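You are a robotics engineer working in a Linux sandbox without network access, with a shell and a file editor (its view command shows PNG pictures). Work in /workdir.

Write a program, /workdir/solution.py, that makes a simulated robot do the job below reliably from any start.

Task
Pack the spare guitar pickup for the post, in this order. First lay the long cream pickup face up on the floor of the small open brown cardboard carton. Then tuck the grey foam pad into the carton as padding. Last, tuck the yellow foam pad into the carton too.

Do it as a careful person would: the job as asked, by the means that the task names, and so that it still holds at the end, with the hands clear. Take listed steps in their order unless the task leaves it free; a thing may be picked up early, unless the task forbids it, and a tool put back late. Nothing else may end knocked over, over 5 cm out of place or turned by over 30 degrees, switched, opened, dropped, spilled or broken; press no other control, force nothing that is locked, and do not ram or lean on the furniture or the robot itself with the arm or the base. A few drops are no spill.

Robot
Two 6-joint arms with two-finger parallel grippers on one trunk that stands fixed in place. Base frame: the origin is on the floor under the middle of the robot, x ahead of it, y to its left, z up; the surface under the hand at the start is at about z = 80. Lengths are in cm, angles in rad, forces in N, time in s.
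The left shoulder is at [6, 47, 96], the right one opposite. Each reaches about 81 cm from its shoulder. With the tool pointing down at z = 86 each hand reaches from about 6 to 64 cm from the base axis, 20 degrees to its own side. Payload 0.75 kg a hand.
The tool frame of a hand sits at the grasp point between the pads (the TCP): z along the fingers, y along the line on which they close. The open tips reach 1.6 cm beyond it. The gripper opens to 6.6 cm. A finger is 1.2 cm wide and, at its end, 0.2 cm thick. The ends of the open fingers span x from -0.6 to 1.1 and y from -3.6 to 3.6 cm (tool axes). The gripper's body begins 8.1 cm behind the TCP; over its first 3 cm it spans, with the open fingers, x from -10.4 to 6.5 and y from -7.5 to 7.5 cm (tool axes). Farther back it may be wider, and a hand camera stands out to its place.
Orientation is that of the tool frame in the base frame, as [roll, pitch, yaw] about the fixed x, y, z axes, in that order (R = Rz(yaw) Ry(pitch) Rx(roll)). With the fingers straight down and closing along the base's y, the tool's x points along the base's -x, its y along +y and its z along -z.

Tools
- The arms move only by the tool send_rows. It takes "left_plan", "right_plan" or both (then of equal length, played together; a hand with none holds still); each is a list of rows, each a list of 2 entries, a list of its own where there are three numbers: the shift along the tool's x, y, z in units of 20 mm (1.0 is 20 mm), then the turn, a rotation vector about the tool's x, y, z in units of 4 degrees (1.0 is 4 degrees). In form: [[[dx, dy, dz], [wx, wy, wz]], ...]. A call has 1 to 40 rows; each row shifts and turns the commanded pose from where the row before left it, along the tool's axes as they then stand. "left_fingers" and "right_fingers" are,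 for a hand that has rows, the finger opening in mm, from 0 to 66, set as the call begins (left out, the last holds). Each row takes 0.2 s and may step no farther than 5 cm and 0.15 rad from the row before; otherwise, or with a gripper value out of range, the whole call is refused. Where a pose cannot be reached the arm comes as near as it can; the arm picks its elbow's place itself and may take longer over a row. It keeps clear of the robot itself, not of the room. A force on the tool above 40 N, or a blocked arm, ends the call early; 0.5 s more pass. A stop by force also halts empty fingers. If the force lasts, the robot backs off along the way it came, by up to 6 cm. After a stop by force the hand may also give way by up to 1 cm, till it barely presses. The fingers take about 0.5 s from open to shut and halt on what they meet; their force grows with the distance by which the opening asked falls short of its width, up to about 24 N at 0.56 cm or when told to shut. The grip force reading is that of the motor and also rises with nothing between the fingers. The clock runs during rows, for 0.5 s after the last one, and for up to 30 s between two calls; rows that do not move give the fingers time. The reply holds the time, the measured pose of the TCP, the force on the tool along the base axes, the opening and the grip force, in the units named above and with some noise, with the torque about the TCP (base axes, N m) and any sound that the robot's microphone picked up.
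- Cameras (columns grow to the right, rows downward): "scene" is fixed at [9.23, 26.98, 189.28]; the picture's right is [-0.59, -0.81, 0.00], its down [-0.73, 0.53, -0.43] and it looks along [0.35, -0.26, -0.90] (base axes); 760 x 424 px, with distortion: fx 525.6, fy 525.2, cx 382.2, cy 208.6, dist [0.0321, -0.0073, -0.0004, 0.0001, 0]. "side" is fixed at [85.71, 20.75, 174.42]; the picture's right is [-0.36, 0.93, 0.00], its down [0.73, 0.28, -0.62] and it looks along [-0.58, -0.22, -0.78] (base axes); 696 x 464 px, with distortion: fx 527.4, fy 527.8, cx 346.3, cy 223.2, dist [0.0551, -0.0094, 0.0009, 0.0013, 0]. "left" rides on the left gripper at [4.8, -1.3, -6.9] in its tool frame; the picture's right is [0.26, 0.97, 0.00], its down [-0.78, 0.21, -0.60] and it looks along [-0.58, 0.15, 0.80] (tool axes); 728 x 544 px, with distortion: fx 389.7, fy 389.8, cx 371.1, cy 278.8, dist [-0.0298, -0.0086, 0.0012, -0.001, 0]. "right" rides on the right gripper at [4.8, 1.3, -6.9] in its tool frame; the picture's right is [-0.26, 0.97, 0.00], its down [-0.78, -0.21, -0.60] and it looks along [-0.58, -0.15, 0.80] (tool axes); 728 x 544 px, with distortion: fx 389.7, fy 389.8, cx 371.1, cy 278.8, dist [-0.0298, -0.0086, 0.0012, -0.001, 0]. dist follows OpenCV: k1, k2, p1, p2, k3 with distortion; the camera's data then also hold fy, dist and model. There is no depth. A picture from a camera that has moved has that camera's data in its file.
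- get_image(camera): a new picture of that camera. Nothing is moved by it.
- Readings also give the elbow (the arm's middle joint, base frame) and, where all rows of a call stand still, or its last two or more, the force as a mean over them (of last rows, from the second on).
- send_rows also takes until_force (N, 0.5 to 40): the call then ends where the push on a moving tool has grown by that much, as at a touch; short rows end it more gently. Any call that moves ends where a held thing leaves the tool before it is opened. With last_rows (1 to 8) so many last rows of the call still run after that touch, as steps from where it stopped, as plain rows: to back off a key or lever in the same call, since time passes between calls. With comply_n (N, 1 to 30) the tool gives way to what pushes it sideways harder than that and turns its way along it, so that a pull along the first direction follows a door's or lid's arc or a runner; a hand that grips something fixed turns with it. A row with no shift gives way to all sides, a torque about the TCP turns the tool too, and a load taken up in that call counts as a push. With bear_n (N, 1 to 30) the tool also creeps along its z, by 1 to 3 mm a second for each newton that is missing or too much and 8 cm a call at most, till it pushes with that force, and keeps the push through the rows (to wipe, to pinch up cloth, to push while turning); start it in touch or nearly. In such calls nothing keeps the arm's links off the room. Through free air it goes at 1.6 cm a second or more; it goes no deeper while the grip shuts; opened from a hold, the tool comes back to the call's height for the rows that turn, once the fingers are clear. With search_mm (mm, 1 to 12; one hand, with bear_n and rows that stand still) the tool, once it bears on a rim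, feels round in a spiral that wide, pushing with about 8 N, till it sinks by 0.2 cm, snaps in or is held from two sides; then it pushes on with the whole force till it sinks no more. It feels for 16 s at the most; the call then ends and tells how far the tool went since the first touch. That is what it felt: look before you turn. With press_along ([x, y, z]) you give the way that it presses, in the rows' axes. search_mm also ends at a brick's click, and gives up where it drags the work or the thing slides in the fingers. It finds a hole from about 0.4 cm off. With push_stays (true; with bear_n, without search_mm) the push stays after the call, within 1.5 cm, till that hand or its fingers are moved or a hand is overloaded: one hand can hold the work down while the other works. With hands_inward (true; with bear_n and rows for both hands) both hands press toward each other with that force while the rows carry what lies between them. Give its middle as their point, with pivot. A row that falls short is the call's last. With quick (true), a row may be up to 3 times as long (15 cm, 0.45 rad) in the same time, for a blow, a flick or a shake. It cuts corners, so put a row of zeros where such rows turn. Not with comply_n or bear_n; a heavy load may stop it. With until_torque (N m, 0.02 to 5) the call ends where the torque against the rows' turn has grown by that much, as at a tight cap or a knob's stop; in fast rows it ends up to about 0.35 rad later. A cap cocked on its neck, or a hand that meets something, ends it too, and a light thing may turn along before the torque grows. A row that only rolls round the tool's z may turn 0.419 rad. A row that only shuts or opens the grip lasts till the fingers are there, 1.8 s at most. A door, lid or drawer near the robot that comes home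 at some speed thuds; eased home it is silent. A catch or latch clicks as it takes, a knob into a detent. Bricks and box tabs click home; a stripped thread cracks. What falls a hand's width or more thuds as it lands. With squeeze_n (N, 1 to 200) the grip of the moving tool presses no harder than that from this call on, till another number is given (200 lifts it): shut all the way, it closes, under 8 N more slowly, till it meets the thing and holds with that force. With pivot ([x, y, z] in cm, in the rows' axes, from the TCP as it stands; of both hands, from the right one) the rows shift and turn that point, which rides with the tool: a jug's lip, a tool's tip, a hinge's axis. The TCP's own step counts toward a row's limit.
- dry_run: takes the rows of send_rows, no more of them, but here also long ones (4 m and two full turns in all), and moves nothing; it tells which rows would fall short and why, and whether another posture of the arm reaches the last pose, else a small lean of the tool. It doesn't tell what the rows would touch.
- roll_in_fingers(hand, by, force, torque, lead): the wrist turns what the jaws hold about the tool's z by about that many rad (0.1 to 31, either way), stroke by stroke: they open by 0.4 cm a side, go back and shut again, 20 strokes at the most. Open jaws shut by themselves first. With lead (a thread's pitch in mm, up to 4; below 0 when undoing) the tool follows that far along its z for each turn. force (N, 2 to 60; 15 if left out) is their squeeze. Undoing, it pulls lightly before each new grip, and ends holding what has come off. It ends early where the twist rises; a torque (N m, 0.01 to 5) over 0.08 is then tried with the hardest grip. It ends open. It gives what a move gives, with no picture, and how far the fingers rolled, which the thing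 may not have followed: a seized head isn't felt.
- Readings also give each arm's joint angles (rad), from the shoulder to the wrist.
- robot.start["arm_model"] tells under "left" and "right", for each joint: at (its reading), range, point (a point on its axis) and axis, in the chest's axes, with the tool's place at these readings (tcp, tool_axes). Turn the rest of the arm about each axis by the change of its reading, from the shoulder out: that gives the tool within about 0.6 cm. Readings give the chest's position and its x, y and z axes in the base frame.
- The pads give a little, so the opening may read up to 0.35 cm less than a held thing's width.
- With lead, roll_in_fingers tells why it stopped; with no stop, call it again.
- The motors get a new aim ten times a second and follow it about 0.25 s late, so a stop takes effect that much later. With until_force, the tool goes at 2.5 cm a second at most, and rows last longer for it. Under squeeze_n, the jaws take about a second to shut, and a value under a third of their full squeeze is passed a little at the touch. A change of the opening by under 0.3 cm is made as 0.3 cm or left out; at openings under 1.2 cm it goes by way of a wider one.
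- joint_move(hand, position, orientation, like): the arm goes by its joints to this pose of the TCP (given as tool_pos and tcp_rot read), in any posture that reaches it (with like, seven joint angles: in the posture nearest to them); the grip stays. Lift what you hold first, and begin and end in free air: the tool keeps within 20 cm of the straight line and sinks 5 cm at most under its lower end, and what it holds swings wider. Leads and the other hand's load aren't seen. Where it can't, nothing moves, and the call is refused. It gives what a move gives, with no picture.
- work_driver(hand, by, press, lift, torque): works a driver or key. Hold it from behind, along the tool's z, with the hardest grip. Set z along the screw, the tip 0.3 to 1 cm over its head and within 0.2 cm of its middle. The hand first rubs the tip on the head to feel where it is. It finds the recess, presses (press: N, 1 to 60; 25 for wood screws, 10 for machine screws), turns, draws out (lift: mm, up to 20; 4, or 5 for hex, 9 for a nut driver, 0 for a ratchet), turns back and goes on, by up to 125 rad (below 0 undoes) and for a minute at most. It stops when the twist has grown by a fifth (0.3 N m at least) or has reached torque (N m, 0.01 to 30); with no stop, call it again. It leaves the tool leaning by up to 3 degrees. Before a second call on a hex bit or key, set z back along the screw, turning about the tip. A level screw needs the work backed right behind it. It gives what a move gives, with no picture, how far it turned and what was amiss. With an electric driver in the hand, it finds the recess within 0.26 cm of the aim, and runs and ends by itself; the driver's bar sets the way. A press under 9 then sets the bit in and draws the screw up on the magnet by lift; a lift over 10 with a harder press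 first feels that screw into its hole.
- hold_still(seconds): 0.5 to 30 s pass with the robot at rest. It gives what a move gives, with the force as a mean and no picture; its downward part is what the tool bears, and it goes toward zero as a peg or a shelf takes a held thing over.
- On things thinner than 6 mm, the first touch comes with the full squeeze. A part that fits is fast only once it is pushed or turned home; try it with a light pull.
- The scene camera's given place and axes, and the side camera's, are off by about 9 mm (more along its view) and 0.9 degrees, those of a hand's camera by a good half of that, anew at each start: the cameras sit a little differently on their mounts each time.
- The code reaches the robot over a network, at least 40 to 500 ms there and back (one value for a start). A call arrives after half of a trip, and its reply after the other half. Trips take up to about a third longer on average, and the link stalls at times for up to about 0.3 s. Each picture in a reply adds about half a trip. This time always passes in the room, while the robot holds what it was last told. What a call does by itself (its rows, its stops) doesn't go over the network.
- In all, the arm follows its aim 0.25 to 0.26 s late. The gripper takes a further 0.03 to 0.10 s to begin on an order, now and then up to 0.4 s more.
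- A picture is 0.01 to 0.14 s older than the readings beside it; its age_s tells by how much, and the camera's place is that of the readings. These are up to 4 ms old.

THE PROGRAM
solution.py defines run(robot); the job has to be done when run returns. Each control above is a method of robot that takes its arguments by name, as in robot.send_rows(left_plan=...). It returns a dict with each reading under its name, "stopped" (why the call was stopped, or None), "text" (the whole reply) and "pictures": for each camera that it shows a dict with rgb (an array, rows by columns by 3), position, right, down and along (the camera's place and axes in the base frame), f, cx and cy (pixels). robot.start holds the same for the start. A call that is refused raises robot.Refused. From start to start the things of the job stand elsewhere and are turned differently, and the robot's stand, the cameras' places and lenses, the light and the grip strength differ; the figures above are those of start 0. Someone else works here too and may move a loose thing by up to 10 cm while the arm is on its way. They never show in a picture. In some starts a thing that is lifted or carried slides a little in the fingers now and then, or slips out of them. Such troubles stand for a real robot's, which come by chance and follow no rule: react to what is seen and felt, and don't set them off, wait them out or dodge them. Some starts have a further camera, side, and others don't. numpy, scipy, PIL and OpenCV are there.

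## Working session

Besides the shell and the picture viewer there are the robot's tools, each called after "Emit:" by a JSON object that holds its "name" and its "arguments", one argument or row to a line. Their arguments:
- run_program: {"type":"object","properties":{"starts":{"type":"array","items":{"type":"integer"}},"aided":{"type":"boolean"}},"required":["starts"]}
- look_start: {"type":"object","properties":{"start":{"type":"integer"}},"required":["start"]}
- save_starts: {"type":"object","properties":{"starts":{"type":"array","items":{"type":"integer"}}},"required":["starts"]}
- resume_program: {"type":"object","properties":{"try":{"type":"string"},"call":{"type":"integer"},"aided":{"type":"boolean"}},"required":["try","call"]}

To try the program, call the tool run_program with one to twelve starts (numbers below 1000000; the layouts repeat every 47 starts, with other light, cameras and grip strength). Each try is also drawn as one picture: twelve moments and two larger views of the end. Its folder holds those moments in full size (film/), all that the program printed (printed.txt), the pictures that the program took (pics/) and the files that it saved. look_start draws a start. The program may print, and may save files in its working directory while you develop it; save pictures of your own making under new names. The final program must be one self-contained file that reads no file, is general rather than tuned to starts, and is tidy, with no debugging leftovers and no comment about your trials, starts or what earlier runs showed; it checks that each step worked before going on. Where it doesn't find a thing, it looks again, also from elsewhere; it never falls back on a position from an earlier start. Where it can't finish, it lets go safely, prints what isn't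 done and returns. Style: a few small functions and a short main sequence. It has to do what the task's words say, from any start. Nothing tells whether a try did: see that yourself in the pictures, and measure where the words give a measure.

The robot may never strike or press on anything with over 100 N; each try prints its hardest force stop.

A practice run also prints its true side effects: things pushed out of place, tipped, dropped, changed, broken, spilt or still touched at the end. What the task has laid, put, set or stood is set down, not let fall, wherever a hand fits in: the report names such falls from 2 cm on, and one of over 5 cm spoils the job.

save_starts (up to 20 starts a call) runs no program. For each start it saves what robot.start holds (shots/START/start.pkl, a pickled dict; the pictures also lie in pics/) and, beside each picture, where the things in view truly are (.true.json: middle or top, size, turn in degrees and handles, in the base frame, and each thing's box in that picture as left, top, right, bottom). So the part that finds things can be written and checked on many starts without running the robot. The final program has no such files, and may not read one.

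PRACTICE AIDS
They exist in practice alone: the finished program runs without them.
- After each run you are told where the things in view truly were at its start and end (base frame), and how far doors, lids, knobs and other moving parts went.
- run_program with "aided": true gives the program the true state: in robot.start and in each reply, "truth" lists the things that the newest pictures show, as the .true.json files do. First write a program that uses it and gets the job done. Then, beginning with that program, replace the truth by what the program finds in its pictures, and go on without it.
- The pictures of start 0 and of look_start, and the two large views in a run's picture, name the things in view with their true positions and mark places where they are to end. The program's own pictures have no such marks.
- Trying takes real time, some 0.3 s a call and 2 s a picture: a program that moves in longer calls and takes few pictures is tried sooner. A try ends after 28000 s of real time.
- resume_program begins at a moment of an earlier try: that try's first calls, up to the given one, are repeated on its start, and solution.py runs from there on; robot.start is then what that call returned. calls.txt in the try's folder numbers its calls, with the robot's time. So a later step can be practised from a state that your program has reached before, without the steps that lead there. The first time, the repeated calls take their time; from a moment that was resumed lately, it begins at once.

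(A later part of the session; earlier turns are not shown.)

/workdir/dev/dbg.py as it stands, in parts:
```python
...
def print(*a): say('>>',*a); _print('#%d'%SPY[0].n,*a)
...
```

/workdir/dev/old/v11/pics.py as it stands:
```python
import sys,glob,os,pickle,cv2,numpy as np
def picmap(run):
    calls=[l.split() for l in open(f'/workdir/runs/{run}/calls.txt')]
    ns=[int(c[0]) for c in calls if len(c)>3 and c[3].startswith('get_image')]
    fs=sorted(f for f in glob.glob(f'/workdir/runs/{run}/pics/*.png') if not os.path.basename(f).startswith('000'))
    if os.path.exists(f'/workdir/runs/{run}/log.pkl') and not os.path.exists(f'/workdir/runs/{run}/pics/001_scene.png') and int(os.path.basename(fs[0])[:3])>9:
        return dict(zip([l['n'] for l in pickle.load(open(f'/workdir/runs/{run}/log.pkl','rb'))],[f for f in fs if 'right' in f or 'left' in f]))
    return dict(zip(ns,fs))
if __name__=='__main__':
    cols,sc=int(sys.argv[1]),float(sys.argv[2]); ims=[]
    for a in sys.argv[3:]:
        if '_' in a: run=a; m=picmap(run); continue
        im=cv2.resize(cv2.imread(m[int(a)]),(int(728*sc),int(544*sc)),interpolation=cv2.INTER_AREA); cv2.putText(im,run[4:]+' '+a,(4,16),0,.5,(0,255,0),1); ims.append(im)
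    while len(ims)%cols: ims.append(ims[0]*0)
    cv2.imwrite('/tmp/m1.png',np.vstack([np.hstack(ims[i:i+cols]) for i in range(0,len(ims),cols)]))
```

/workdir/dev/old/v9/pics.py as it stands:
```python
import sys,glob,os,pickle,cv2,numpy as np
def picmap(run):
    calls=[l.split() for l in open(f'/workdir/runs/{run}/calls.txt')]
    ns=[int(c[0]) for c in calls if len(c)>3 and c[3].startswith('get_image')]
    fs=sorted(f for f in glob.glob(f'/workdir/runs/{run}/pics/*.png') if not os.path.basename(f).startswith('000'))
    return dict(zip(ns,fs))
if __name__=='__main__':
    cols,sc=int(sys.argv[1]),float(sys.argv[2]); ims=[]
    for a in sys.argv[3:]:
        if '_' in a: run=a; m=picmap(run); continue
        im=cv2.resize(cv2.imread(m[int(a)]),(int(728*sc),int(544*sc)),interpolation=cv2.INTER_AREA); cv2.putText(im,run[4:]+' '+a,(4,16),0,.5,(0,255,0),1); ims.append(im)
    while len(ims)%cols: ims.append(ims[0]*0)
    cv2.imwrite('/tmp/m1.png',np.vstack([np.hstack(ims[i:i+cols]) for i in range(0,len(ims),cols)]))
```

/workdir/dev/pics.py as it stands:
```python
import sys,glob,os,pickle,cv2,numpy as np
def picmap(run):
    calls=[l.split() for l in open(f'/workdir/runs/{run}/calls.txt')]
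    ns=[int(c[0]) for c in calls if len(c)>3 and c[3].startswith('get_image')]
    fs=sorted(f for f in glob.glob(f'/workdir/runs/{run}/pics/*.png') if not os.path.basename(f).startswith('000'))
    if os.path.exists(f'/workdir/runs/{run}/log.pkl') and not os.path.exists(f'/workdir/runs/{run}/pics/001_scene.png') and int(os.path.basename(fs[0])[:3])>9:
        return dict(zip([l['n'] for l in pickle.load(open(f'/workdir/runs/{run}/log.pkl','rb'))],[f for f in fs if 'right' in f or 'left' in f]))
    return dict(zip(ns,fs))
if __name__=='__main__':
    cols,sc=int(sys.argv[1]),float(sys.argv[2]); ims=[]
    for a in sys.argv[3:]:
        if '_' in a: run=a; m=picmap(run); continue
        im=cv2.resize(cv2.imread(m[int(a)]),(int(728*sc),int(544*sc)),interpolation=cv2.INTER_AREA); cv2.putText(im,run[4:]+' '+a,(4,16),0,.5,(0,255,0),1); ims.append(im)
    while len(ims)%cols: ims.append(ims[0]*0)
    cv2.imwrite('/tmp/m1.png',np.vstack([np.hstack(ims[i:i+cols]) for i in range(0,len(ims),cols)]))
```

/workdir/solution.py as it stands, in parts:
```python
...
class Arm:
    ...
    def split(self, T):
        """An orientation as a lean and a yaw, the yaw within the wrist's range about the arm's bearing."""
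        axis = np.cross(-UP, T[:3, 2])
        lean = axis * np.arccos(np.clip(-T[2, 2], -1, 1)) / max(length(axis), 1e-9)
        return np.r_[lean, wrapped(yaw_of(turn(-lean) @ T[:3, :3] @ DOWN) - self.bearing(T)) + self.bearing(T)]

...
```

```bash
cd /workdir/dev; cat t19.py | head -30; python3 t19.py 058_; cmp ../solution.py old/v17/solution.py && cmp ../solution.py ../runs/058_start72535/solution.py && echo same; cat ../runs/058_start72535/printed.txt
```

```text
import sys,glob,cv2,numpy as np,os
ims=[]
for d in sorted(g for p in sys.argv[1:] for g in glob.glob(f'/workdir/runs/{p}*')):
    fs=sorted(f for f in glob.glob(d+'/pics/*.png') if 'left' in f or 'right' in f)
    im=cv2.imread(fs[-1]); 
    b,g,r=[im[...,i].astype(float) for i in range(3)]
    m=((r>1.12*g)&(g>1.12*b)&(r>70)).astype(np.uint8); m[:, :140]=0; m[:,620:]=0; m[420:]=0
    n,lab,st,cen=cv2.connectedComponentsWithStats(cv2.dilate(m,np.ones((9,9))))
    k=1+np.argmax(st[1:,4]); x,y,w,h=st[k,:4]; cx,cy=x+w//2,y+h//2
    im=cv2.copyMakeBorder(im,160,160,160,160,cv2.BORDER_CONSTANT)[cy:cy+320,cx+20:cx+300].copy()
    cv2.putText(im,os.path.basename(d),(4,16),0,.5,(0,255,0),1); ims.append(im)
while len(ims)%5: ims.append(ims[0]*0)
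cv2.imwrite('/tmp/m1.png',np.vstack([np.hstack(ims[i:i+5]) for i in range(0,len(ims),5)]))
same
Trying again: the right arm stopped: stopped in row 7 (right hand): the held thing left the tool; the commanded pose is now the measured one
Trying again: the left arm stopped: stopped in row 7 (left hand): the held thing left the tool; the commanded pose is now the measured one
```

View /tmp/m1.png

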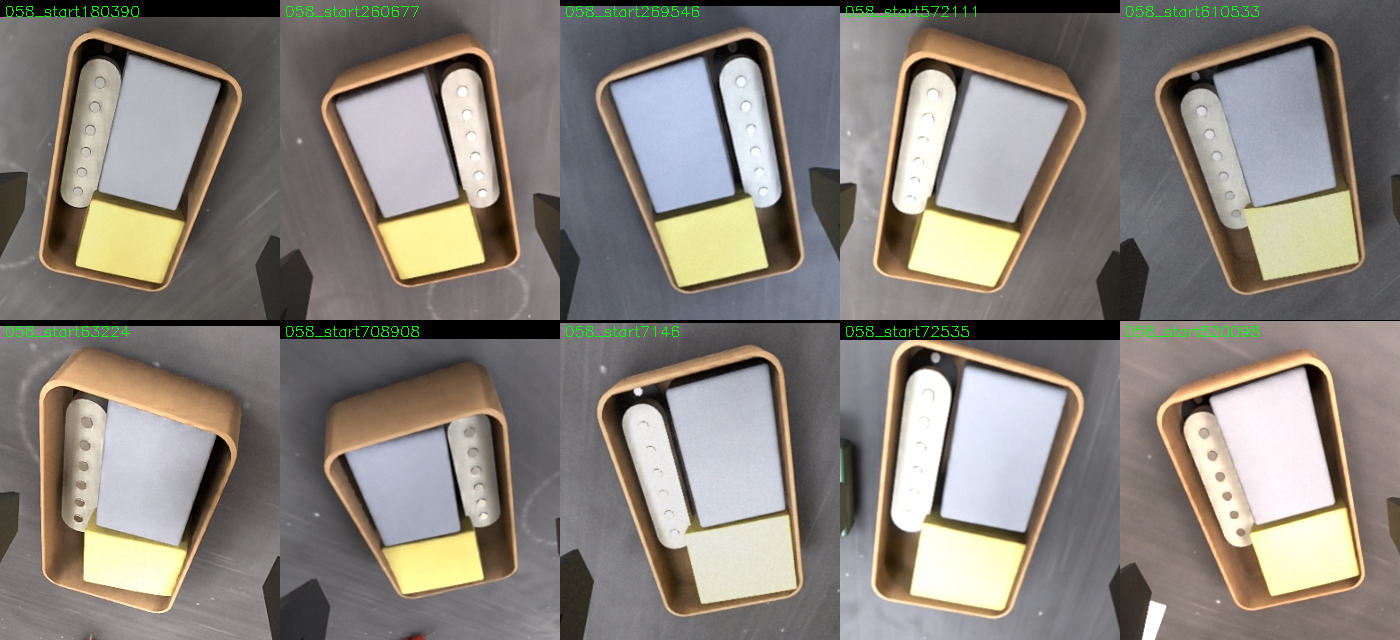

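View /workdir/runs/058_start72535/film.png

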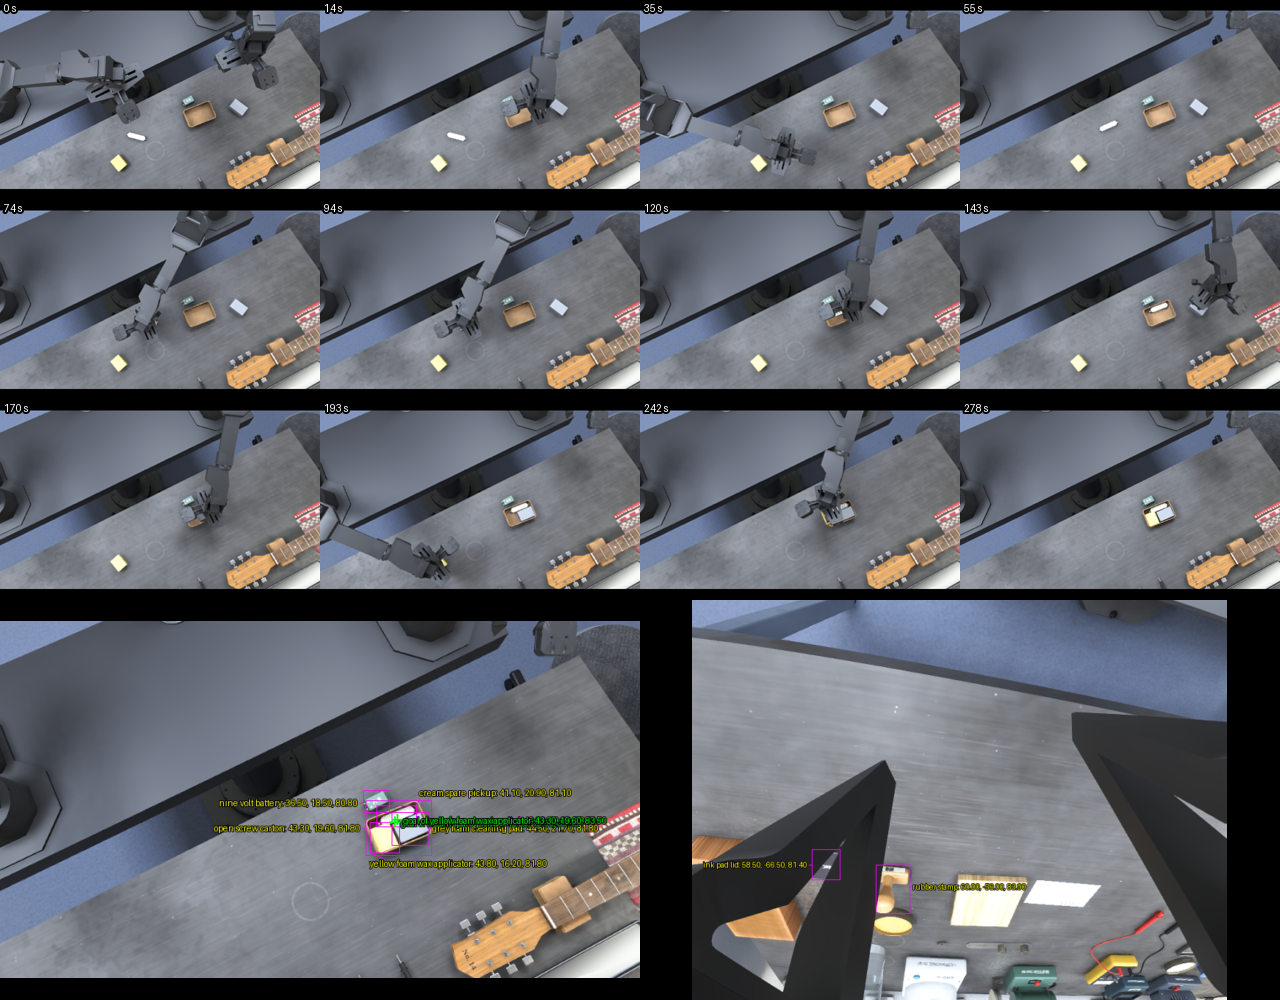

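```bash
cd /workdir; grep -n -i "left the tool\|stop" runs/058_start72535/calls.txt | head; cd dev; python3 - <<'E'
from pics import picmap
m=picmap('058_start72535'); t={int(l.split()[0]):l.split()[1] for l in open('/workdir/runs/058_start72535/calls.txt') if l.split()[0].isdigit()}
print([(k,t[k],v.split('_')[-1][:-4]) for k,v in m.items() if k<75])
E
cd ..; grep -n -i "truth\|note_\|debug\|pickle\|open(\|trial\|start [0-9]" solution.py; grep -n "print(" solution.py; python3 -c "import solution; print(solution.run)"; tail -12 solution.py
```

```text
[(3, '7.3', 'scene'), (4, '7.8', 'side'), (6, '14.0', 'left'), (8, '18.6', 'scene'), (9, '19.2', 'side'), (11, '24.6', 'right'), (13, '27.7', 'right'), (15, '29.9', 'right'), (18, '35.6', 'right'), (20, '37.5', 'right'), (22, '39.9', 'right'), (25, '44.8', 'right'), (30, '59.1', 'left'), (32, '63.1', 'left'), (34, '65.9', 'left'), (36, '68.6', 'left'), (38, '71.2', 'left'), (40, '74.0', 'left'), (45, '83.6', 'left'), (47, '88.0', 'left'), (49, '91.2', 'left'), (51, '94.3', 'left'), (53, '97.0', 'left'), (56, '101.8', 'left'), (58, '104.8', 'left'), (60, '107.1', 'left'), (68, '121.9', 'left')]
1115:                print("Trying again:", trouble)
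1137:            print(f"The {shape.name} will not settle any further in the carton.")
1164:            print("Not done, still to go into the carton:", ", ".join(left.name for left in ORDER[number:]))
<function run at 0x7f33ab0bc540>
            arm.park()
        return True


def run(robot):
    job = Job(robot)
    job.attempt(lambda: job.search([CARTON, *ORDER]), 1)
    for number, shape in enumerate(ORDER):
        if not job.pack(shape):
            print("Not done, still to go into the carton:", ", ".join(left.name for left in ORDER[number:]))
            break
    job.attempt(job.withdraw, 3)
```

```bash
cd /workdir/dev; python3 pics.py 4 0.45 058_start72535 25 32 40 47
```

```text
(no output)
```

View /tmp/m1.png

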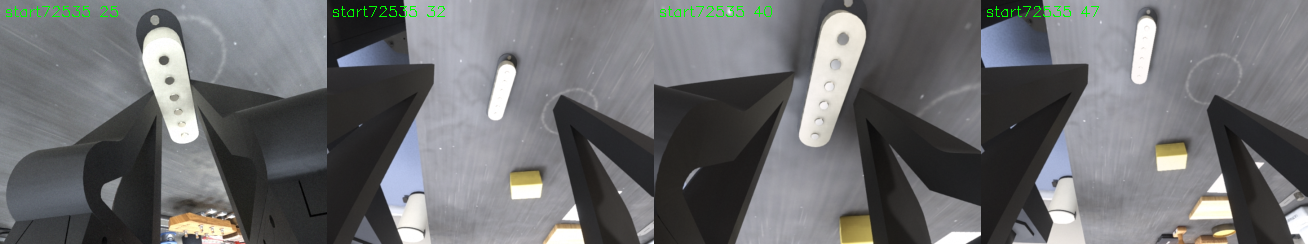

